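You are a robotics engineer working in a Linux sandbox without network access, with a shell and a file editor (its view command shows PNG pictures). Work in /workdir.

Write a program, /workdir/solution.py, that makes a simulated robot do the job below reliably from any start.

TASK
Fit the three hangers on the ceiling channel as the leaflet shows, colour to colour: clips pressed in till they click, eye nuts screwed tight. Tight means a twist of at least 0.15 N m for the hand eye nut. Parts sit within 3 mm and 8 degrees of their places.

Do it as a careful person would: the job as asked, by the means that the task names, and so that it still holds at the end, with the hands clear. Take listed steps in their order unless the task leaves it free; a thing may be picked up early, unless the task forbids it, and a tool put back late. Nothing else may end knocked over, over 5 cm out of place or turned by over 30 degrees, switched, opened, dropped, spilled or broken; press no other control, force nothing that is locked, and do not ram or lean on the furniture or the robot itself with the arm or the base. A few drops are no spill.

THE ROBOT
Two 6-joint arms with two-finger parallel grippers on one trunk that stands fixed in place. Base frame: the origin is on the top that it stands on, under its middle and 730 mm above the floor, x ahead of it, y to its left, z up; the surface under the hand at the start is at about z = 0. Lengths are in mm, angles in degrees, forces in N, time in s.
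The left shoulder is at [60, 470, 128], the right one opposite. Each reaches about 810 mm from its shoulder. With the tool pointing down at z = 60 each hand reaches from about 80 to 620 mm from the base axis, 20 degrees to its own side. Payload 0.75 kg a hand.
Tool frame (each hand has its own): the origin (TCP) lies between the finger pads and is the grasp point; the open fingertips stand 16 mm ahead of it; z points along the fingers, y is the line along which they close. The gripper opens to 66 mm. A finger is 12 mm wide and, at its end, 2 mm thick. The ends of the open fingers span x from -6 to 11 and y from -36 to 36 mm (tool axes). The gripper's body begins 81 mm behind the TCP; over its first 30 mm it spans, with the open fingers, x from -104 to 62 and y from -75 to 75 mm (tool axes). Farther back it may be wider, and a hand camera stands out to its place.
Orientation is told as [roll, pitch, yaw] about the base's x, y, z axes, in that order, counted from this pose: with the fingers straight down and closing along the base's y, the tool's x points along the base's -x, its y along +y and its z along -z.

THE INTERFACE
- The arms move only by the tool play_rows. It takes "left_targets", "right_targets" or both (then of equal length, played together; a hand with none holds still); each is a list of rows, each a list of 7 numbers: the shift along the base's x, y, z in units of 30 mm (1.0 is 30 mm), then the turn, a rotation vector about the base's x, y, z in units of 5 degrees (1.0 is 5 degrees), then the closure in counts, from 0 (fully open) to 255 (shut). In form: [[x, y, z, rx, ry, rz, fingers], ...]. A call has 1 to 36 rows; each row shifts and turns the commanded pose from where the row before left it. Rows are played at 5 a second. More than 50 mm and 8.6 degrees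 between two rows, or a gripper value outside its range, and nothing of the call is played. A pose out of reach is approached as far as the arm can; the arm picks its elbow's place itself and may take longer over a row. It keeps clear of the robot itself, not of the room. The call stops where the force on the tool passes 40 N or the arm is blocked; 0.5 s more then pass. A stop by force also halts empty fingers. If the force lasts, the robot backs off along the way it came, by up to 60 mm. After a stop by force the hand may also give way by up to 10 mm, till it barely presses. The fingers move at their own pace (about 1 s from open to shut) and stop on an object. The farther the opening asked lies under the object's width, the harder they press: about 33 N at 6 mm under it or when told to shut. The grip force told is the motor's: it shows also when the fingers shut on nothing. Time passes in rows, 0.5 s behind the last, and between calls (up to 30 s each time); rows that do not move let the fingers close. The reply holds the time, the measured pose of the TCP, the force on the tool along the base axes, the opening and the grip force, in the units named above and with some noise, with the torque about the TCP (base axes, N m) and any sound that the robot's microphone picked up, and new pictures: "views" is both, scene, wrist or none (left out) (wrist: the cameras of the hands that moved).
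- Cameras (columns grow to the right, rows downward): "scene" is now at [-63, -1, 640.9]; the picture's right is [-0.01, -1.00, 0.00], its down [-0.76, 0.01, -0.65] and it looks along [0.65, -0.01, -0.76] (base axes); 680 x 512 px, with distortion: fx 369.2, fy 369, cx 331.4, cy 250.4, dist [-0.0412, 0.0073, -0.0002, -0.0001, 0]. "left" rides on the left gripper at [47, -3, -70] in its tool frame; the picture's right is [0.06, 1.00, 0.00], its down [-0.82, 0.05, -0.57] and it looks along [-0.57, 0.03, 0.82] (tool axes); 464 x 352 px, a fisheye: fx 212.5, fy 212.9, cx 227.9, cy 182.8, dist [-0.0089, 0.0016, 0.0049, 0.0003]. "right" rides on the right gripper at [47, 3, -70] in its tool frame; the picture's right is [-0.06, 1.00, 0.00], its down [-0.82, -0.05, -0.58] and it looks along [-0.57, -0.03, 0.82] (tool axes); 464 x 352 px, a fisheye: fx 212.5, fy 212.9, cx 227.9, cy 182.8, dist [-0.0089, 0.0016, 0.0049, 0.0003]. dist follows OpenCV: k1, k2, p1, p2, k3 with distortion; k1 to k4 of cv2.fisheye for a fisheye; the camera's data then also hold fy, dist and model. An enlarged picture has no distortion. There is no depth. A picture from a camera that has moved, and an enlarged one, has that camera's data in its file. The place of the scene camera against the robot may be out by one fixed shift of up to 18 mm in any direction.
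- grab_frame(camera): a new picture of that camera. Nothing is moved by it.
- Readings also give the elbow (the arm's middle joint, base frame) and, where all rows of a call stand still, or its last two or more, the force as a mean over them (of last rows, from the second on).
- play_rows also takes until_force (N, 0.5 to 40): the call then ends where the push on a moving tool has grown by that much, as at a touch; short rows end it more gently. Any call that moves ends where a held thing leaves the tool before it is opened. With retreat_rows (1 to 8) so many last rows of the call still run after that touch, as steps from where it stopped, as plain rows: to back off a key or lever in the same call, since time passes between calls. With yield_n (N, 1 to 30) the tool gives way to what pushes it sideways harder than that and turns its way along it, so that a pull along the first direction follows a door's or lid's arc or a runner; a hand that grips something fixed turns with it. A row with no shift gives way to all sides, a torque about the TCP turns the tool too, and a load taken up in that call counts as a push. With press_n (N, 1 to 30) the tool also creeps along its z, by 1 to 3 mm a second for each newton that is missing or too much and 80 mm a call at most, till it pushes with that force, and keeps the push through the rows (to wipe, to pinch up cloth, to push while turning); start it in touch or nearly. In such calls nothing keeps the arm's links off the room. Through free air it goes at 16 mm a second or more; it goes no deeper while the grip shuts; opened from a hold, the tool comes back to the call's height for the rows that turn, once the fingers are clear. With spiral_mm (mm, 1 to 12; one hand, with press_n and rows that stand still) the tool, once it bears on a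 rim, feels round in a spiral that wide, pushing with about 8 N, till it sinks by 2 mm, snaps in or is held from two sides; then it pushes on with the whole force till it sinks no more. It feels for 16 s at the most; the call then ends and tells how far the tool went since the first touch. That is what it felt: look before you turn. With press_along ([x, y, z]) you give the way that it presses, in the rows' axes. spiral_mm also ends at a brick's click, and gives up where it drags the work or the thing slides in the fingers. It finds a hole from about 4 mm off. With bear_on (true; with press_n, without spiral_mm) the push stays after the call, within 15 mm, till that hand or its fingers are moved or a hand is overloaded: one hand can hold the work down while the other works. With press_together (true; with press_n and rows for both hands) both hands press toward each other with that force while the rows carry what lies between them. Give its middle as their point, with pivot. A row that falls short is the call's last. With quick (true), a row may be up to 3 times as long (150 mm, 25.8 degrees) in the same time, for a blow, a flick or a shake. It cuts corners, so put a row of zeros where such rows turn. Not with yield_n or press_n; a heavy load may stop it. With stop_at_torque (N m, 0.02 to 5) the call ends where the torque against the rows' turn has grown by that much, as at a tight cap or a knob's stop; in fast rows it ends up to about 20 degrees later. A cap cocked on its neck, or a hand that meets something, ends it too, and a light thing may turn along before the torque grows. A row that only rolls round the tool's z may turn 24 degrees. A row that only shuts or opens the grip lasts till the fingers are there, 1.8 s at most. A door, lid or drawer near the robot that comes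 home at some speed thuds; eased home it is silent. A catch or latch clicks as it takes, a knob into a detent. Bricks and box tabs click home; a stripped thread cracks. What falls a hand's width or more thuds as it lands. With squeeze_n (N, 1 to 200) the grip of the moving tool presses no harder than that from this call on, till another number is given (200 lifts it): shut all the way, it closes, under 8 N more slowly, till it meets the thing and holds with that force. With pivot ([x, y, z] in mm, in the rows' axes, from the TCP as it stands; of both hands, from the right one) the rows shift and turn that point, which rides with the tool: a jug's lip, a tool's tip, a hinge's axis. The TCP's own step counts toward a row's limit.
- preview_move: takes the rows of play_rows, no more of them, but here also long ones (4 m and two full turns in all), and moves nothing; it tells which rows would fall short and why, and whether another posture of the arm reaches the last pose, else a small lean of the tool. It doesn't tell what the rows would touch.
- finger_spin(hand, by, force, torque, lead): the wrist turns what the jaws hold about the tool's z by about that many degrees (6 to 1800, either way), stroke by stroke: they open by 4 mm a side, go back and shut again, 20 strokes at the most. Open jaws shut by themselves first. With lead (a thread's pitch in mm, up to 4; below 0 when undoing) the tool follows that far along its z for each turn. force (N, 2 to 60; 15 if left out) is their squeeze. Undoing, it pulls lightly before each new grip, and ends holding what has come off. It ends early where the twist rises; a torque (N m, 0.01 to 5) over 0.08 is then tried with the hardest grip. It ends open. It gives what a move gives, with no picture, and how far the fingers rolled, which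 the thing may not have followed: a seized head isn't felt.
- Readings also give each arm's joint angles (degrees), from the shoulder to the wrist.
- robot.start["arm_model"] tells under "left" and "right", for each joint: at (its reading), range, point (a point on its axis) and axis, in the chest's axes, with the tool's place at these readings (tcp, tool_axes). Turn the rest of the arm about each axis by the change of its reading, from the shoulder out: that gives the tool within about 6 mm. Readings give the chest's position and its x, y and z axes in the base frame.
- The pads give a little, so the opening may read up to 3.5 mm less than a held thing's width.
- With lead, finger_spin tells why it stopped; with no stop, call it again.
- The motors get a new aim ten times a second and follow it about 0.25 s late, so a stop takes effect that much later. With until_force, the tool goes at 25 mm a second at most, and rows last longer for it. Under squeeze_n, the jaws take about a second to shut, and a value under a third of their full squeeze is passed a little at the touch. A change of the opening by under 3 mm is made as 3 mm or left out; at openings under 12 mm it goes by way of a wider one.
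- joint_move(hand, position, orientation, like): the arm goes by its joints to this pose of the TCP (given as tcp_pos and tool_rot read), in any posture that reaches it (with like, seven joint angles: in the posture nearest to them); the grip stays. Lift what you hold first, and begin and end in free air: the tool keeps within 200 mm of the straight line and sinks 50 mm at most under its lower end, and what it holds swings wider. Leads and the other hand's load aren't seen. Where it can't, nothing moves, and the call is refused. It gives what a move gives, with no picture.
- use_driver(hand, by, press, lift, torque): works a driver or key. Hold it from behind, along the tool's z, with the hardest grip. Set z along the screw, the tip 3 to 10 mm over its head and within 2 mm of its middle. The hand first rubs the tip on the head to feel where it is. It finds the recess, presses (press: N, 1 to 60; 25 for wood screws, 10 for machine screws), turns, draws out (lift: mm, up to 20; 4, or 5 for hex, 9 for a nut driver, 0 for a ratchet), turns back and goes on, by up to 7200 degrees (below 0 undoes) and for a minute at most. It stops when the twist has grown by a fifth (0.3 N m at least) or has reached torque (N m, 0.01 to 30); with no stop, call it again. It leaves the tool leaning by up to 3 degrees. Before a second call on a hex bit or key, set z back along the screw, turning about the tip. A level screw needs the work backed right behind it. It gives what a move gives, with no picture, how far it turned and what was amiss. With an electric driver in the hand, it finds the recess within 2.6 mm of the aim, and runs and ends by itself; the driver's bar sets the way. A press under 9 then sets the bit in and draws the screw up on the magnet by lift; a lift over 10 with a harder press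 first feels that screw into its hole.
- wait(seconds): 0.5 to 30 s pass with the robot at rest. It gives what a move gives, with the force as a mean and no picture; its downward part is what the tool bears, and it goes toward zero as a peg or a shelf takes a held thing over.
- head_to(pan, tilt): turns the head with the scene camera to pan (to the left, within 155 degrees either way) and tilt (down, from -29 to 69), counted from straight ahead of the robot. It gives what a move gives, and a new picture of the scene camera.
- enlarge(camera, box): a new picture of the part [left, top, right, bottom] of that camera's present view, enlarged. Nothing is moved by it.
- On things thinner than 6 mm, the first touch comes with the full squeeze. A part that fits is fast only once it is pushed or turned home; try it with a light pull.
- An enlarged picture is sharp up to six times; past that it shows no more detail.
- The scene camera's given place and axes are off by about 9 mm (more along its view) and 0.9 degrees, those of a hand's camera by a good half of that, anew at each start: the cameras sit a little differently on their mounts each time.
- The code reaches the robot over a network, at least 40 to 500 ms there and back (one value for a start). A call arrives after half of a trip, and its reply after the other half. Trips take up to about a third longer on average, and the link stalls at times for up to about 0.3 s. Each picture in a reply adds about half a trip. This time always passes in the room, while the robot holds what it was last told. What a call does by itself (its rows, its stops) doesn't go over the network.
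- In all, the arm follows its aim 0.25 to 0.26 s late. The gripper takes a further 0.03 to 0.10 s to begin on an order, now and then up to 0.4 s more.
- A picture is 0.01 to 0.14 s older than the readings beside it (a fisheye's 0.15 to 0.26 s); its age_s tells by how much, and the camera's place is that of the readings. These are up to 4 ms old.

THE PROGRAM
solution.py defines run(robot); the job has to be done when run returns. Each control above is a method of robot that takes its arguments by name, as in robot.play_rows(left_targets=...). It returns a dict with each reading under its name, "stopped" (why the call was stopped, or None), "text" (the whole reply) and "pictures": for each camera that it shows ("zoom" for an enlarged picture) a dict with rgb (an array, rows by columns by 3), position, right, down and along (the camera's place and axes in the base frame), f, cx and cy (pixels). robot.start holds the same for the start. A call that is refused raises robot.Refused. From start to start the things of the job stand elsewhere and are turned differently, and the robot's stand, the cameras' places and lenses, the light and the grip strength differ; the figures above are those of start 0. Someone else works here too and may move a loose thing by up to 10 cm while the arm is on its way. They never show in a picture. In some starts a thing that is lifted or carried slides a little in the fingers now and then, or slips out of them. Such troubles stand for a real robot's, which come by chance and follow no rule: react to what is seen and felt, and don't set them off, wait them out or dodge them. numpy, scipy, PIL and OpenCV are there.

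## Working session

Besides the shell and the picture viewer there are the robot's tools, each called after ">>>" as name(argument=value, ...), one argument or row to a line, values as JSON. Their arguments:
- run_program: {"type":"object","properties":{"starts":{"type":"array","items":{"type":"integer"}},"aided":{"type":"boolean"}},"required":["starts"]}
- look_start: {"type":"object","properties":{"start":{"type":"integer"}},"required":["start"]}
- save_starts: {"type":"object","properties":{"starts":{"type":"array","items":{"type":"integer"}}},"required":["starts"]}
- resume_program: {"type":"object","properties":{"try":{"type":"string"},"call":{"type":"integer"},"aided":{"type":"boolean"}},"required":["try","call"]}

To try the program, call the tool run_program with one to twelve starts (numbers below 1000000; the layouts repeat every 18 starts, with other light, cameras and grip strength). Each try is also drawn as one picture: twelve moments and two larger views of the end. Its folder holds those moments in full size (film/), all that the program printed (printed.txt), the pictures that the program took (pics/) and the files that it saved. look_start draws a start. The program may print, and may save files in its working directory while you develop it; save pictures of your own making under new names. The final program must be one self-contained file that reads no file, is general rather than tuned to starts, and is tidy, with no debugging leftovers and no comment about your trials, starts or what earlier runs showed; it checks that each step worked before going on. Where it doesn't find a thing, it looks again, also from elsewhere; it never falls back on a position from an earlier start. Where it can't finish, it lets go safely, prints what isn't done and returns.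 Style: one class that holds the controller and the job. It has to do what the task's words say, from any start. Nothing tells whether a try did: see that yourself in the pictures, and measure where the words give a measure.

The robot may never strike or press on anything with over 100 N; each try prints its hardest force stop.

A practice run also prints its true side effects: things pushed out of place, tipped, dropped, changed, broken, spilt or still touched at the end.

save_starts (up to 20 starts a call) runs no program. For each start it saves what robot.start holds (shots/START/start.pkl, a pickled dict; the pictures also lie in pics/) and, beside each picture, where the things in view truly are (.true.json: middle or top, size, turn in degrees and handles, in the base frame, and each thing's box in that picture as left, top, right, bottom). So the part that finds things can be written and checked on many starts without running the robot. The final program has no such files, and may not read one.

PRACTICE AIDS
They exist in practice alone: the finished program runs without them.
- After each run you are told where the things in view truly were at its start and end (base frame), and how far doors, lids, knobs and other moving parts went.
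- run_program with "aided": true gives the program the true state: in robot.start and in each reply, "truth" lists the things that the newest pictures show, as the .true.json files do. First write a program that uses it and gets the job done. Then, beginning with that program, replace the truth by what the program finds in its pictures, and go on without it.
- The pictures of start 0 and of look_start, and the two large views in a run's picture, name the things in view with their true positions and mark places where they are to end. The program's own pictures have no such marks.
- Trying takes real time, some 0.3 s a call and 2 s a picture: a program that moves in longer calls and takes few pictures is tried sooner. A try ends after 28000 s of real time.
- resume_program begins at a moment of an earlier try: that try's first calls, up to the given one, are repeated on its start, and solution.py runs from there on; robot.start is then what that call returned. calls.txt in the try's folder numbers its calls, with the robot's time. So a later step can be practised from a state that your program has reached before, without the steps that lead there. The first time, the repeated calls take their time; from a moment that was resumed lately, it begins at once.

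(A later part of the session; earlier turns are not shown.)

>>> run_program(
  starts=[43,44,46,51,52,53,54,59,63,68],
)

```text
start 43: the program ran to its end; ended at 19 s after 35 calls; force stops 0; side effects: none; picture: runs/048_start43/film.png
truly, at the start (base frame, mm): rubber damper middle [464.0, -11.0, 28.0], turned -178.0 degrees; rubber damper middle [378.0, 109.0, 28.0], turned -174.0 degrees; rubber damper middle [434.0, -244.0, 28.0], turned -102.0 degrees; hanger clip middle [209.0, 76.0, 36.0], turned 91.0 degrees; hand eye nut middle [213.0, -274.0, 22.0], turned 153.0 degrees; hanger clip middle [456.0, 224.0, 36.0], turned 60.0 degrees; hand eye nut middle [453.0, -413.0, 22.0], turned -35.0 degrees; hanger clip middle [389.0, 213.0, 36.0], turned -69.0 degrees; hand eye nut middle [393.0, -363.0, 22.0], turned -90.0 degrees; orange work t-shirt middle [542.0, 449.0, 44.0], its own corners (two of the hem, then the upper outer ends) [[550.0, 355.0, 4.0], [523.0, 459.0, 2.0], [671.0, 368.0, 12.0], [483.0, 380.0, 1.0]], the middle of its top edge [574.0, 559.0, 4.0], 12% lying open; ceiling channel middle [278.0, -93.0, 24.0], turned -90.0 degrees; hanger kit board middle [348.0, -93.0, 14.0], turned -90.0 degrees
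truly, at the end (base frame, mm): rubber damper middle [464.0, -11.0, 28.0], turned -178.0 degrees; rubber damper middle [378.0, 109.0, 28.0], turned -174.0 degrees; rubber damper middle [434.0, -244.0, 28.0], turned -102.0 degrees; hanger clip middle [209.0, 76.0, 36.0], turned 91.0 degrees; hand eye nut middle [213.0, -274.0, 22.0], turned 153.0 degrees; hanger clip middle [456.0, 224.0, 36.0], turned 60.0 degrees; hand eye nut middle [453.0, -413.0, 22.0], turned -35.0 degrees; hanger clip middle [389.0, 213.0, 36.0], turned -69.0 degrees; hand eye nut middle [393.0, -363.0, 22.0], turned -90.0 degrees; orange work t-shirt middle [542.0, 449.0, 44.0], its own corners (two of the hem, then the upper outer ends) [[550.0, 355.0, 4.0], [523.0, 459.0, 2.0], [671.0, 368.0, 12.0], [483.0, 380.0, 1.0]], the middle of its top edge [574.0, 559.0, 4.0], 12% lying open
stopping: the channel with its three marks is not to be seen
not done: green clip, blue clip, red clip, green damper, blue damper, red damper, green nut, blue nut, red nut

start 44: the program ran to its end; ended at 1587 s after 834 calls; force stops 0; side effects: none; picture: runs/048_start44/film.png
truly, at the start (base frame, mm): rubber damper middle [340.0, 27.0, 28.0], turned -174.0 degrees; rubber damper middle [432.0, -25.0, 28.0], turned -77.0 degrees; rubber damper middle [361.0, 76.0, 28.0], turned 44.0 degrees; hanger clip middle [266.0, 140.0, 36.0], turned 134.0 degrees; hand eye nut middle [244.0, -315.0, 26.0], turned 26.0 degrees; hanger clip middle [433.0, 280.0, 36.0], turned -75.0 degrees; hand eye nut middle [302.0, -411.0, 22.0], turned -82.0 degrees; hanger clip middle [484.0, 179.0, 36.0], turned 43.0 degrees; hand eye nut middle [364.0, -445.0, 22.0], turned -71.0 degrees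; orange work t-shirt middle [542.0, 449.0, 44.0], its own corners (two of the hem, then the upper outer ends) [[550.0, 355.0, 4.0], [523.0, 459.0, 2.0], [671.0, 368.0, 12.0], [483.0, 380.0, 1.0]], the middle of its top edge [574.0, 559.0, 4.0], 12% lying open; ceiling channel middle [278.0, -93.0, 24.0], turned -90.0 degrees; hanger kit board middle [348.0, -93.0, 14.0], turned -90.0 degrees
truly, at the end (base frame, mm): rubber damper middle [277.0, 16.0, 52.0], turned 174.0 degrees; rubber damper middle [277.0, -94.0, 52.0], turned -87.0 degrees; rubber damper middle [277.0, -204.0, 52.0], turned 40.0 degrees; hanger clip middle [278.0, 16.0, 46.0], turned -90.0 degrees; hand eye nut middle [278.0, 16.0, 105.0], turned -30.0 degrees; hanger clip middle [278.0, -94.0, 46.0], turned -90.0 degrees; hand eye nut middle [278.0, -204.0, 105.0], turned 126.0 degrees; hanger clip middle [278.0, -204.0, 46.0], turned -89.0 degrees; hand eye nut middle [278.0, -94.0, 105.0], turned -38.0 degrees; orange work t-shirt middle [542.0, 449.0, 44.0], its own corners (two of the hem, then the upper outer ends) [[550.0, 355.0, 3.0], [523.0, 459.0, 2.0], [671.0, 368.0, 12.0], [483.0, 380.0, 1.0]], the middle of its top edge [574.0, 559.0, 4.0], 12% lying open
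blue clip: the clip has slipped out of the fingers
red clip: the clip has slipped out of the fingers
red damper: the damper is no longer where it was seen
blue nut: the nut has slipped out of the fingers
all three hangers are fitted and their nuts are tight

start 46: the program ran to its end; ended at 1579 s after 756 calls; force stops 0; side effects: none; picture: runs/048_start46/film.png
truly, at the start (base frame, mm): rubber damper middle [432.0, 61.0, 28.0], turned -62.0 degrees; rubber damper middle [350.0, 89.0, 28.0], turned -130.0 degrees; rubber damper middle [351.0, -16.0, 28.0], turned 45.0 degrees; hanger clip middle [229.0, 147.0, 36.0], turned 137.0 degrees; hand eye nut middle [206.0, -221.0, 21.0], turned -72.0 degrees; hanger clip middle [454.0, 238.0, 36.0], turned -70.0 degrees; hand eye nut middle [336.0, -297.0, 22.0], turned 18.0 degrees; hanger clip middle [336.0, 196.0, 36.0], turned -166.0 degrees; hand eye nut middle [410.0, -489.0, 22.0], turned 86.0 degrees; orange work t-shirt middle [542.0, 449.0, 44.0], its own corners (two of the hem, then the upper outer ends) [[550.0, 355.0, 4.0], [523.0, 459.0, 2.0], [671.0, 368.0, 12.0], [483.0, 380.0, 1.0]], the middle of its top edge [574.0, 559.0, 4.0], 12% lying open; ceiling channel middle [278.0, -93.0, 24.0], turned -90.0 degrees
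truly, at the end (base frame, mm): rubber damper middle [279.0, 16.0, 52.0], turned -90.0 degrees; rubber damper middle [278.0, -94.0, 52.0], turned 169.0 degrees; rubber damper middle [277.0, -204.0, 52.0], turned 45.0 degrees; hanger clip middle [278.0, 16.0, 46.0], turned 90.0 degrees; hand eye nut middle [278.0, 16.0, 105.0], turned -58.0 degrees; hanger clip middle [278.0, -94.0, 46.0], turned 90.0 degrees; hand eye nut middle [278.0, -94.0, 105.0], turned -39.0 degrees; hanger clip middle [278.0, -204.0, 46.0], turned 90.0 degrees; hand eye nut middle [278.0, -204.0, 105.0], turned -12.0 degrees; orange work t-shirt middle [542.0, 449.0, 44.0], its own corners (two of the hem, then the upper outer ends) [[550.0, 355.0, 4.0], [523.0, 459.0, 2.0], [671.0, 368.0, 12.0], [483.0, 380.0, 1.0]], the middle of its top edge [574.0, 559.0, 4.0], 12% lying open
red clip: the clip has slipped out of the fingers
all three hangers are fitted and their nuts are tight

start 51: the program ran to its end; ended at 1543 s after 755 calls; force stops 0; side effects: none; picture: runs/048_start51/film.png
truly, at the start (base frame, mm): rubber damper middle [439.0, 73.0, 28.0], turned -146.0 degrees; rubber damper middle [383.0, -179.0, 28.0], turned 103.0 degrees; rubber damper middle [431.0, -258.0, 28.0], turned 169.0 degrees; hanger clip middle [125.0, 125.0, 29.0], turned 63.0 degrees; hand eye nut middle [164.0, -133.0, 12.0], turned -22.0 degrees; hanger clip middle [357.0, 344.0, 36.0], turned -180.0 degrees; hand eye nut middle [374.0, -337.0, 22.0], turned 145.0 degrees; hanger clip middle [351.0, 211.0, 36.0], turned -139.0 degrees; hand eye nut middle [384.0, -464.0, 20.0], turned -46.0 degrees; orange work t-shirt middle [542.0, 499.0, 44.0], its own corners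 (two of the hem, then the upper outer ends) [[550.0, 405.0, 4.0], [523.0, 509.0, 2.0], [671.0, 418.0, 12.0], [483.0, 430.0, 1.0]], the middle of its top edge [574.0, 609.0, 4.0], 12% lying open; ceiling channel middle [278.0, -43.0, 24.0], turned -90.0 degrees; hanger kit board middle [348.0, -43.0, 14.0], turned -90.0 degrees
truly, at the end (base frame, mm): rubber damper middle [278.0, 67.0, 52.0], turned -146.0 degrees; rubber damper middle [277.0, -44.0, 52.0], turned 103.0 degrees; rubber damper middle [277.0, -154.0, 52.0], turned -173.0 degrees; hanger clip middle [278.0, 67.0, 46.0], turned 90.0 degrees; hand eye nut middle [278.0, 67.0, 105.0], turned -129.0 degrees; hanger clip middle [278.0, -43.0, 46.0], turned 90.0 degrees; hand eye nut middle [278.0, -43.0, 105.0], turned 4.0 degrees; hanger clip middle [278.0, -153.0, 46.0], turned 90.0 degrees; hand eye nut middle [278.0, -153.0, 105.0], turned 155.0 degrees; orange work t-shirt middle [542.0, 499.0, 44.0], its own corners (two of the hem, then the upper outer ends) [[550.0, 405.0, 4.0], [523.0, 509.0, 2.0], [671.0, 418.0, 12.0], [483.0, 430.0, 1.0]], the middle of its top edge [574.0, 609.0, 4.0], 12% lying open
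blue clip: the clip is no longer where it was seen
blue clip: the clip has slipped out of the fingers
all three hangers are fitted and their nuts are tight

start 52: the program ran to its end; ended at 1562 s after 842 calls; force stops 0; side effects: none; picture: runs/048_start52/film.png
truly, at the start (base frame, mm): rubber damper middle [398.0, 51.0, 28.0], turned -163.0 degrees; rubber damper middle [348.0, -106.0, 28.0], turned -30.0 degrees; rubber damper middle [424.0, -115.0, 28.0], turned -178.0 degrees; hanger clip middle [204.0, 74.0, 36.0], turned 159.0 degrees; hand eye nut middle [175.0, -153.0, 17.0], turned 129.0 degrees; hanger clip middle [379.0, 338.0, 33.0], turned 161.0 degrees; hand eye nut middle [313.0, -372.0, 22.0], turned 126.0 degrees; hanger clip middle [477.0, 149.0, 36.0], turned 146.0 degrees; hand eye nut middle [335.0, -472.0, 22.0], turned 146.0 degrees; orange work t-shirt middle [542.0, 449.0, 44.0], its own corners (two of the hem, then the upper outer ends) [[550.0, 355.0, 4.0], [523.0, 459.0, 2.0], [671.0, 368.0, 12.0], [483.0, 380.0, 1.0]], the middle of its top edge [574.0, 559.0, 4.0], 12% lying open; ceiling channel middle [278.0, -93.0, 24.0], turned -90.0 degrees; hanger kit board middle [348.0, -93.0, 14.0], turned -90.0 degrees
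truly, at the end (base frame, mm): rubber damper middle [277.0, 17.0, 52.0], turned -160.0 degrees; rubber damper middle [277.0, -94.0, 52.0], turned -32.0 degrees; rubber damper middle [277.0, -204.0, 52.0], turned -163.0 degrees; hanger clip middle [278.0, 16.0, 46.0], turned 91.0 degrees; hand eye nut middle [278.0, -94.0, 105.0], turned 161.0 degrees; hanger clip middle [278.0, -94.0, 46.0], turned 89.0 degrees; hand eye nut middle [278.0, -204.0, 105.0], turned -108.0 degrees; hanger clip middle [278.0, -204.0, 46.0], turned -90.0 degrees; hand eye nut middle [278.0, 16.0, 105.0], turned -31.0 degrees; orange work t-shirt middle [542.0, 449.0, 44.0], its own corners (two of the hem, then the upper outer ends) [[550.0, 355.0, 4.0], [523.0, 459.0, 2.0], [671.0, 368.0, 12.0], [483.0, 380.0, 1.0]], the middle of its top edge [574.0, 559.0, 4.0], 12% lying open
green clip: the clip has slipped out of the fingers
green nut: the nut has slipped out of the fingers
all three hangers are fitted and their nuts are tight

start 53: the program ran to its end; ended at 1722 s after 891 calls; force stops 0; side effects: none; picture: runs/048_start53/film.png
truly, at the start (base frame, mm): rubber damper middle [384.0, 103.0, 28.0], turned 48.0 degrees; rubber damper middle [443.0, -299.0, 28.0], turned -51.0 degrees; rubber damper middle [469.0, 101.0, 28.0], turned 71.0 degrees; hanger clip middle [215.0, -3.0, 36.0], turned 170.0 degrees; hand eye nut middle [285.0, -390.0, 22.0], turned 176.0 degrees; hanger clip middle [382.0, 240.0, 36.0], turned 82.0 degrees; hand eye nut middle [380.0, -438.0, 22.0], turned 23.0 degrees; hanger clip middle [355.0, 178.0, 36.0], turned 69.0 degrees; hand eye nut middle [383.0, -356.0, 22.0], turned -157.0 degrees; orange work t-shirt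 middle [542.0, 449.0, 44.0], its own corners (two of the hem, then the upper outer ends) [[550.0, 355.0, 4.0], [523.0, 459.0, 2.0], [671.0, 368.0, 12.0], [483.0, 380.0, 1.0]], the middle of its top edge [574.0, 559.0, 4.0], 12% lying open; ceiling channel middle [278.0, -93.0, 24.0], turned -90.0 degrees; hanger kit board middle [348.0, -93.0, 14.0], turned -90.0 degrees
truly, at the end (base frame, mm): rubber damper middle [278.0, 17.0, 52.0], turned 34.0 degrees; rubber damper middle [278.0, -94.0, 52.0], turned -37.0 degrees; rubber damper middle [277.0, -203.0, 52.0], turned 0.0 degrees; hanger clip middle [278.0, 16.0, 46.0], turned -90.0 degrees; hand eye nut middle [278.0, -94.0, 105.0], turned 138.0 degrees; hanger clip middle [278.0, -94.0, 46.0], turned 91.0 degrees; hand eye nut middle [278.0, -204.0, 105.0], turned -58.0 degrees; hanger clip middle [278.0, -204.0, 46.0], turned 90.0 degrees; hand eye nut middle [278.0, 16.0, 105.0], turned 135.0 degrees; orange work t-shirt middle [542.0, 449.0, 44.0], its own corners (two of the hem, then the upper outer ends) [[550.0, 355.0, 4.0], [523.0, 459.0, 2.0], [671.0, 368.0, 12.0], [483.0, 380.0, 1.0]], the middle of its top edge [574.0, 559.0, 4.0], 12% lying open
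green clip: the clip has slipped out of the fingers
green clip: the clip has slipped out of the fingers
green clip: the clip has slipped out of the fingers
all three hangers are fitted and their nuts are tight

start 54: the program ran to its end; ended at 1577 s after 804 calls; force stops 0; side effects: none; picture: runs/048_start54/film.png
truly, at the start (base frame, mm): rubber damper middle [464.0, -3.0, 28.0], turned -147.0 degrees; rubber damper middle [481.0, -89.0, 28.0], turned 97.0 degrees; rubber damper middle [469.0, -243.0, 28.0], turned 107.0 degrees; hanger clip middle [192.0, 176.0, 36.0], turned 179.0 degrees; hand eye nut middle [226.0, -336.0, 22.0], turned -23.0 degrees; hanger clip middle [402.0, 357.0, 29.0], turned -5.0 degrees; hand eye nut middle [376.0, -440.0, 22.0], turned -175.0 degrees; hanger clip middle [431.0, 144.0, 36.0], turned 39.0 degrees; hand eye nut middle [343.0, -349.0, 22.0], turned -113.0 degrees; orange work t-shirt middle [542.0, 449.0, 44.0], its own corners (two of the hem, then the upper outer ends) [[550.0, 355.0, 4.0], [523.0, 459.0, 2.0], [671.0, 368.0, 12.0], [483.0, 380.0, 1.0]], the middle of its top edge [574.0, 559.0, 4.0], 12% lying open; ceiling channel middle [278.0, -93.0, 24.0], turned -90.0 degrees; hanger kit board middle [348.0, -93.0, 14.0], turned -90.0 degrees
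truly, at the end (base frame, mm): rubber damper middle [277.0, 17.0, 52.0], turned -133.0 degrees; rubber damper middle [278.0, -94.0, 52.0], turned 126.0 degrees; rubber damper middle [277.0, -204.0, 52.0], turned 136.0 degrees; hanger clip middle [278.0, 16.0, 46.0], turned -90.0 degrees; hand eye nut middle [278.0, 16.0, 105.0], turned 159.0 degrees; hanger clip middle [278.0, -94.0, 46.0], turned -90.0 degrees; hand eye nut middle [278.0, -204.0, 105.0], turned -1.0 degrees; hanger clip middle [278.0, -204.0, 46.0], turned -90.0 degrees; hand eye nut middle [278.0, -94.0, 105.0], turned 150.0 degrees; orange work t-shirt middle [542.0, 449.0, 44.0], its own corners (two of the hem, then the upper outer ends) [[550.0, 355.0, 4.0], [523.0, 459.0, 2.0], [671.0, 368.0, 12.0], [483.0, 380.0, 1.0]], the middle of its top edge [574.0, 559.0, 4.0], 12% lying open
green clip: the clip is no longer where it was seen
green clip: the clip has slipped out of the fingers
green clip: the clip has slipped out of the fingers
all three hangers are fitted and their nuts are tight

start 59: the program ran to its end; ended at 1645 s after 826 calls; force stops 0; side effects: none; picture: runs/048_start59/film.png
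truly, at the start (base frame, mm): rubber damper middle [431.0, -197.0, 28.0], turned 150.0 degrees; rubber damper middle [468.0, -141.0, 28.0], turned -35.0 degrees; rubber damper middle [365.0, -52.0, 28.0], turned -4.0 degrees; hanger clip middle [183.0, 153.0, 36.0], turned -113.0 degrees; hand eye nut middle [191.0, -363.0, 22.0], turned 4.0 degrees; hanger clip middle [365.0, 303.0, 36.0], turned -154.0 degrees; hand eye nut middle [325.0, -363.0, 22.0], turned 116.0 degrees; hanger clip middle [328.0, 197.0, 36.0], turned 155.0 degrees; hand eye nut middle [455.0, -347.0, 22.0], turned 138.0 degrees; orange work t-shirt middle [542.0, 449.0, 44.0], its own corners (two of the hem, then the upper outer ends) [[550.0, 355.0, 4.0], [523.0, 459.0, 2.0], [671.0, 368.0, 12.0], [483.0, 380.0, 1.0]], the middle of its top edge [574.0, 559.0, 4.0], 12% lying open; ceiling channel middle [278.0, -93.0, 24.0], turned -90.0 degrees; hanger kit board middle [348.0, -93.0, 14.0], turned -90.0 degrees
truly, at the end (base frame, mm): rubber damper middle [278.0, 16.0, 52.0], turned -132.0 degrees; rubber damper middle [277.0, -94.0, 52.0], turned -6.0 degrees; rubber damper middle [277.0, -204.0, 52.0], turned -13.0 degrees; hanger clip middle [278.0, 17.0, 46.0], turned -90.0 degrees; hand eye nut middle [278.0, -203.0, 105.0], turned -25.0 degrees; hanger clip middle [278.0, -93.0, 46.0], turned -90.0 degrees; hand eye nut middle [278.0, 17.0, 105.0], turned 130.0 degrees; hanger clip middle [278.0, -203.0, 46.0], turned -90.0 degrees; hand eye nut middle [278.0, -93.0, 105.0], turned 120.0 degrees; orange work t-shirt middle [542.0, 449.0, 44.0], its own corners (two of the hem, then the upper outer ends) [[550.0, 355.0, 4.0], [523.0, 459.0, 2.0], [671.0, 368.0, 12.0],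 [483.0, 380.0, 1.0]], the middle of its top edge [574.0, 559.0, 4.0], 12% lying open
blue clip: the clip is no longer where it was seen
red nut: the nut has slipped out of the fingers
all three hangers are fitted and their nuts are tight

start 63: the program ran to its end; ended at 1139 s after 634 calls; force stops 0; side effects: none; picture: runs/048_start63/film.png
truly, at the start (base frame, mm): rubber damper middle [428.0, -150.0, 28.0], turned -100.0 degrees; rubber damper middle [457.0, 55.0, 28.0], turned -122.0 degrees; rubber damper middle [364.0, -2.0, 28.0], turned 23.0 degrees; hanger clip middle [259.0, 133.0, 36.0], turned 147.0 degrees; hand eye nut middle [185.0, -349.0, 18.0], turned -136.0 degrees; hanger clip middle [325.0, 333.0, 35.0], turned 126.0 degrees; hand eye nut middle [404.0, -379.0, 22.0], turned -114.0 degrees; hanger clip middle [329.0, 172.0, 36.0], turned -167.0 degrees; hand eye nut middle [481.0, -369.0, 22.0], turned 93.0 degrees; orange work t-shirt middle [542.0, 449.0, 44.0], its own corners (two of the hem, then the upper outer ends) [[550.0, 355.0, 4.0], [523.0, 459.0, 2.0], [671.0, 368.0, 12.0], [483.0, 380.0, 1.0]], the middle of its top edge [574.0, 559.0, 4.0], 12% lying open; ceiling channel middle [278.0, -93.0, 24.0], turned -90.0 degrees; hanger kit board middle [348.0, -93.0, 14.0], turned -90.0 degrees; hanger leaflet middle [620.0, -93.0, 133.0], turned -90.0 degrees
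truly, at the end (base frame, mm): rubber damper middle [428.0, -150.0, 28.0], turned -100.0 degrees; rubber damper middle [457.0, 55.0, 28.0], turned -122.0 degrees; rubber damper middle [364.0, -2.0, 28.0], turned 23.0 degrees; hanger clip middle [278.0, 17.0, 46.0], turned 91.0 degrees; hand eye nut middle [185.0, -349.0, 18.0], turned -136.0 degrees; hanger clip middle [278.0, -93.0, 46.0], turned -90.0 degrees; hand eye nut middle [404.0, -379.0, 22.0], turned -114.0 degrees; hanger clip middle [459.0, 539.0, 20.0], turned 3.0 degrees; hand eye nut middle [481.0, -369.0, 22.0], turned 93.0 degrees; orange work t-shirt middle [542.0, 449.0, 43.0], its own corners (two of the hem, then the upper outer ends) [[550.0, 355.0, 3.0], [523.0, 459.0, 2.0], [671.0, 368.0, 12.0], [483.0, 380.0, 1.0]], the middle of its top edge [574.0, 559.0, 4.0], 12% lying open
red clip: the clip has slipped out of the fingers
red clip: the clip has slipped out of the fingers
red clip: no clip is to be seen where a hand can take it
red clip: no clip is to be seen where a hand can take it
red clip: no clip is to be seen where a hand can take it
red clip: no clip is to be seen where a hand can take it
red clip: no clip is to be seen where a hand can take it
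stopping: not every clip could be fitted
not done: red clip, green damper, blue damper, red damper, green nut, blue nut, red nut

start 68: the program ran to its end; ended at 1451 s after 778 calls; force stops 0; side effects: none; picture: runs/048_start68/film.png
truly, at the start (base frame, mm): rubber damper middle [461.0, -87.0, 28.0], turned 39.0 degrees; rubber damper middle [399.0, -277.0, 28.0], turned -163.0 degrees; rubber damper middle [358.0, 81.0, 28.0], turned 164.0 degrees; hanger clip middle [202.0, -164.0, 36.0], turned -55.0 degrees; hand eye nut middle [181.0, -349.0, 16.0], turned 17.0 degrees; hanger clip middle [419.0, 392.0, 29.0], turned -52.0 degrees; hand eye nut middle [450.0, -343.0, 22.0], turned -15.0 degrees; hanger clip middle [463.0, 136.0, 36.0], turned 26.0 degrees; hand eye nut middle [317.0, -320.0, 22.0], turned 125.0 degrees; ceiling channel middle [278.0, -93.0, 24.0], turned -90.0 degrees; hanger kit board middle [348.0, -93.0, 14.0], turned -90.0 degrees; hanger leaflet middle [620.0, -93.0, 133.0], turned -90.0 degrees
truly, at the end (base frame, mm): rubber damper middle [278.0, 16.0, 52.0], turned 87.0 degrees; rubber damper middle [278.0, -94.0, 52.0], turned -144.0 degrees; rubber damper middle [277.0, -204.0, 52.0], turned 105.0 degrees; hanger clip middle [278.0, 16.0, 46.0], turned -90.0 degrees; hand eye nut middle [278.0, -204.0, 105.0], turned 118.0 degrees; hanger clip middle [278.0, -94.0, 46.0], turned -90.0 degrees; hand eye nut middle [278.0, -94.0, 105.0], turned 149.0 degrees; hanger clip middle [278.0, -204.0, 46.0], turned 90.0 degrees; hand eye nut middle [278.0, 16.0, 105.0], turned -156.0 degrees; orange work t-shirt middle [542.0, 449.0, 44.0], its own corners (two of the hem, then the upper outer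 ends) [[550.0, 355.0, 4.0], [523.0, 459.0, 2.0], [671.0, 368.0, 12.0], [483.0, 380.0, 1.0]], the middle of its top edge [574.0, 559.0, 4.0], 12% lying open
red nut: the arm does not get where it is sent
drawing back: the arm does not get where it is sent
all three hangers are fitted and their nuts are tight
```

```bash
cd /workdir; cp solution.py work/v_048.py; ls runs/048_start43 runs/048_start43/pics | head -80; cut -c1-150 runs/048_start43/calls.txt | tail -36; cat src/b_board.py
```

```text
runs/048_start43:
calls.txt
film
film.png
pics
printed.txt
solution.py

runs/048_start43/pics:
000_left.json
000_left.png
000_right.json
000_right.png
000_scene.json
000_scene.png
006_scene.json
006_scene.png
007_zoom.json
007_zoom.png
008_zoom.json
008_zoom.png
009_zoom.json
009_zoom.png
010_zoom.json
010_zoom.png
011_zoom.json
011_zoom.png
012_zoom.json
012_zoom.png
013_scene.json
013_scene.png
014_zoom.json
014_zoom.png
015_zoom.json
015_zoom.png
016_zoom.json
016_zoom.png
017_zoom.json
017_zoom.png
018_zoom.json
018_zoom.png
019_zoom.json
019_zoom.png
020_scene.json
020_scene.png
021_zoom.json
021_zoom.png
022_zoom.json
022_zoom.png
023_zoom.json
023_zoom.png
024_zoom.json
024_zoom.png
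025_zoom.json
025_zoom.png
026_zoom.json
026_zoom.png
027_zoom.json
027_zoom.png
028_zoom.json
028_zoom.png
029_zoom.json
029_zoom.png
030_scene.json
030_scene.png
031_zoom.json
031_zoom.png
032_zoom.json
032_zoom.png
033_zoom.json
033_zoom.png
034_zoom.json
034_zoom.png
035_zoom.json
035_zoom.png
036_zoom.json
036_zoom.png
1 0.8 s joint_move
2 3.6 s play_rows
3 4.4 s joint_move
4 7.2 s play_rows
5 8.3 s head_to
6 9.1 s enlarge
7 9.2 s enlarge
8 9.3 s enlarge
9 9.4 s enlarge
10 9.5 s enlarge
11 9.7 s enlarge
12 11.1 s head_to
13 11.8 s enlarge
14 11.9 s enlarge
15 12.1 s enlarge
16 12.2 s enlarge
17 12.3 s enlarge
18 12.4 s enlarge
19 14.1 s head_to
20 14.8 s enlarge
21 15.0 s enlarge
22 15.1 s enlarge
23 15.2 s enlarge
24 15.3 s enlarge
25 15.4 s enlarge
26 15.5 s enlarge
27 15.7 s enlarge
28 15.8 s enlarge
29 17.4 s head_to
30 18.1 s enlarge
31 18.2 s enlarge
32 18.3 s enlarge
33 18.4 s enlarge
34 18.5 s enlarge
35 18.6 s enlarge


# ---------------------------------------------------------------- the board and its texture

BOARD_HALF, BOARD_TOP, CHANNEL_X = np.array([162.5, 420.0]), 15.0, -70.0


def woodiness(colours):
    """High on the light, yellow table and low on the brown board."""
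    r, g, b = np.moveaxis(np.log(colours + 4), -1, 0)
    return g + 0.5 * (2 * g - r - b)


def board_outline():
    """Points round the board, in its own frame, and the way out of it at each."""
    t = np.linspace(-0.95, 0.95, 60)
    one, zero = np.ones_like(t), np.zeros_like(t)
    rim = np.vstack([np.c_[one, t, zero], np.c_[-one, t, zero], np.c_[t, one, zero], np.c_[t, -one, zero]])
    outward = np.trunc(rim)
    points = rim * np.r_[BOARD_HALF, 0]
    points[outward[:, 0] >= 0, 2] = BOARD_TOP
    return points, outward


def find_board(views):
    """The rough pose of the board, and how clearly its outline shows."""
    cell = 3.0
    xs, ys = np.arange(0, 750, cell), np.arange(-800, 800, cell)
    colours, seen = mosaic(views, grid(xs, ys, BOARD_TOP))
    slopes = [np.clip(g, -0.03, 0.03) * ~grow(~seen, 4) for g in np.gradient(blur(woodiness(colours), 2))]
    points, outward = board_outline()
    best = (None, -np.inf)
    for yaw in np.arange(-24, 24.1, 1.5):
        for scale in (0.96, 1.0, 1.04):
            at = np.round((points @ turn(EZ, yaw).T)[:, :2] * scale / cell).astype(int)
            low, total = at.min(0), 0
            for slope, weight in zip(slopes, turn(EZ, yaw) @ outward.T):
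                kernel = np.zeros(at.max(0) - low + 1, np.float32)
                kernel[tuple((at - low).T)] = weight / (0.03 * len(at))
                total = total + cv2.matchTemplate(slope.astype(np.float32), kernel, cv2.TM_CCORR)
            i, j = np.unravel_index(total.argmax(), total.shape)
            if total[i, j] > best[1]:
                best = (pose(turn(EZ, yaw), (xs[i - low[0]], ys[j - low[1]], 0)), total[i, j])
    return best


def camera_from_board(views, board):
    """Corrects the pose that the views share by the board's known size; gives the share of its outline that fits."""
    points, outward = board_outline()
    clear = (outward[:, 0] < 1) | (np.abs(points[:, 1]) > 240)
    points, outward = points[clear], outward[clear]
    points, along = carry(board, points), np.cross(EZ, outward) @ board[:3, :3].T
    start, step, found = views[0].pose, np.zeros(6), []

    def misfit(trial):
        for each in views:
            each.pose = nudged(start, trial)
        return np.concatenate([((project(v, p) - px) * n).sum(1) for v, p, px, n in found])

    for reach in (36, 24, 16, 10, 6, 4, 3):
        found.clear()
        for view in views:
            use = border_distance(view, project(view, points)) > reach + 4
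            if not use.any():
                continue
            px = project(view, points[use])
            tangent = unit(project(view, points[use] + along[use]) - px)
            normal, offsets = tangent[:, ::-1] * [-1, 1], np.arange(-reach, reach + 0.1, 0.5)
            line = px[:, None] + normal[:, None] * offsets[:, None]
            profile = np.mean([sample(view.smooth, line + k * tangent[:, None]) for k in (-4, -2, 0, 2, 4)], 0)
            shade = (profile / (profile.mean(1, keepdims=True) + 4)) @ [-2, 3.15, -1]
            rise = np.gradient(cv2.GaussianBlur(shade, (25, 1), min(reach / 3, 4), sigmaY=0.01), axis=1)
            row, i = np.arange(len(px)), rise[:, 1:-1].argmax(1) + 1
            at = offsets[i] + 0.5 * peak_offset(rise[row, i - 1], rise[row, i], rise[row, i + 1])
            found.append((view, points[use], px + normal * at[:, None], normal))
        step = least_squares(misfit, step, loss="cauchy", f_scale=reach / 6, x_scale=[10, 10, 10, 1, 1, 1]).x
        errors = misfit(step)
    return np.mean(np.abs(errors) < 1.5)


def beyond_board(board, points):
    """How far points lie outside the board's outline; negative over the board."""
    return (np.abs(carry(inverse(board), points)[..., :2]) - BOARD_HALF).max(-1)


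def ground(board, points, overhang=0.0):
    return np.where(beyond_board(board, points) < overhang, BOARD_TOP, 0.0)


def make_map(views, board):
    """The texture of board and table, millimetre by millimetre."""
    points = carry(board, grid(np.arange(-330, 330), np.arange(-560, 640), 0))
    points[..., 2] = ground(board, points)
    colours, seen = mosaic(views, points)
    x, y, _ = np.moveaxis(carry(inverse(board), points), -1, 0)
    outside = beyond_board(board, points)
    flat = (outside < -3) | (outside > 18)
    flat &= ~((np.abs(x + 65) < 42) & (np.abs(y) < 200)) & ~((x > 158) & (np.abs(y) < 270))
    return Record(points=points, valid=seen & flat, grain=grain(colours, seen & flat, 1.2, 6))


def match_texture(chart, view, stride, half, reach):
    """Patches of a hand camera's picture that are found again in the map: their places and pixels."""
    points, valid = chart.points[::stride, ::stride], chart.valid[::stride, ::stride]
    rays = view.pose[:3, 3] - points
    steep = rays[..., 2] > 0.38 * norm(rays)
    if not steep.any():
        return np.zeros((0, 3)), np.zeros((0, 2))
    rows, cols = np.nonzero(steep)
    part = np.s_[max(rows.min() - reach, 0):rows.max() + reach, max(cols.min() - reach, 0):cols.max() + reach]
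    points, pixels = points[part], project(view, points[part])
    valid = valid[part] & steep[part] & (border_distance(view, pixels) > 1) & (norm(pixels - view.centre) < 228)
    valid &= sample(view.hidden, pixels) == 0
    seen = grain(sample(view.smooth if stride > 1 else view.rgb, pixels), valid, 1.2 / stride ** 0.5, 6 / stride)
    known = (blur(chart.grain, 0.65 * stride) if stride > 1 else chart.grain)[::stride, ::stride][part]
    known = cv2.copyMakeBorder(known, reach, reach, reach, reach, cv2.BORDER_CONSTANT)
    whole = cv2.erode(valid.astype(np.uint8), np.ones((2 * half + 1,) * 2, np.uint8), borderValue=0)
    spacing = half if whole.sum() > 150 * half ** 2 else half // 2
    places, found = [], []
    for i, j in np.argwhere(whole[::spacing, ::spacing]) * spacing:
        window = known[i - half:i + half + 2 * reach + 1, j - half:j + half + 2 * reach + 1]
        score = cv2.matchTemplate(window, seen[i - half:i + half + 1, j - half:j + half + 1], cv2.TM_CCOEFF_NORMED)
        p, q = np.unravel_index(score.argmax(), score.shape)
        if score[p, q] > 0.5 and 0 < p < 2 * reach and 0 < q < 2 * reach:
            di = p - reach + peak_offset(*score[p - 1:p + 2, q])
            dj = q - reach + peak_offset(*score[p, q - 1:q + 2])
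            places.append(points[i, j] + di * unit((points[1, 0] - points[0, 0]) * [1, 1, 0]) * stride
                          + dj * unit((points[0, 1] - points[0, 0]) * [1, 1, 0]) * stride)
            found.append(pixels[i, j])
    return np.reshape(places, (-1, 3)), np.reshape(found, (-1, 2))


def locate_camera(chart, view, lost):
    """Corrects a hand camera's pose by the texture; gives the pose's covariance, or None if it isn't found."""
    start = view.pose
    stages = ((2, 14, 32, (24, 10, 4, 2)), (2, 12, 8, (4, 2))) if lost else ()
    for stride, half, reach, scales in stages + ((1, 14, 7, (2, 0.7)), (1, 14, 3, (0.4,))):
        places, pixels = match_texture(chart, view, stride, half, reach)
        if len(places) < 15:
            view.pose = start
            return None
        before, step = view.pose, np.zeros(6)

        def misfit(trial):
            view.pose = nudged(before, trial)
            return np.r_[(project(view, places) - pixels).ravel(), trial / [30, 30, 30, 8, 8, 8]]

        for scale in scales:
            solved = least_squares(misfit, step, loss="cauchy", f_scale=scale, x_scale=[3, 3, 3, 1, 1, 1])
            step = solved.x
        errors = norm(misfit(step)[:-6].reshape(-1, 2))
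    if np.sum(errors < 1) < max(15, 0.55 * len(errors)):
        view.pose = start
        return None
    return np.linalg.inv(solved.jac.T @ solved.jac) * (2 * np.median(errors)) ** 2


# ---------------------------------------------------------------- the arms' true poses

# Spreads of: the shoulder's place, the joints' zeros, their sag per N m, the camera's place and turn on its mount.
ERROR_SPREAD = np.array([20, 20, 2] + [2.0] * 6 + [0.01, 0.03, 0.1, 0.3, 0.3, 0.05] + [4, 4, 6] + [0.6] * 3)
SIGHTING_NOISE = np.diag(np.array([0.25] * 3 + [0.07] * 3) ** 2)


def true_tool(hand, errors, joints, torques=None):
    torques = gravity_torques(hand, joints) if torques is None else torques
    return shifted(forward(hand, joints + errors[3:9] + errors[9:15] * torques), errors[:3])


def true_mount(mount, errors):
    return mount @ nudged(np.eye(4), errors[15:])


def joints_for(hand, errors, tool):
    """The joint readings at which the tool truly has this pose, or None out of reach."""
    joints = backward(hand, shifted(tool, -errors[:3]))
    if joints is None:
        return None
    joints = joints - errors[3:9]
    return joints - errors[9:15] * gravity_torques(hand, joints)


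def fit_errors(hand, mount, sightings, errors):
    """The arm's errors that explain best where its camera was seen to be."""
    def misfit(trial):
        camera = true_mount(mount, trial)
        gaps = [s.weight @ gap(true_tool(hand, trial, s.joints, s.torques) @ camera, s.camera) for s in sightings]
        return np.concatenate(gaps + [trial / ERROR_SPREAD])

    return least_squares(misfit, errors, loss="soft_l1", f_scale=2, x_scale=ERROR_SPREAD, max_nfev=12, ftol=1e-4).x
```

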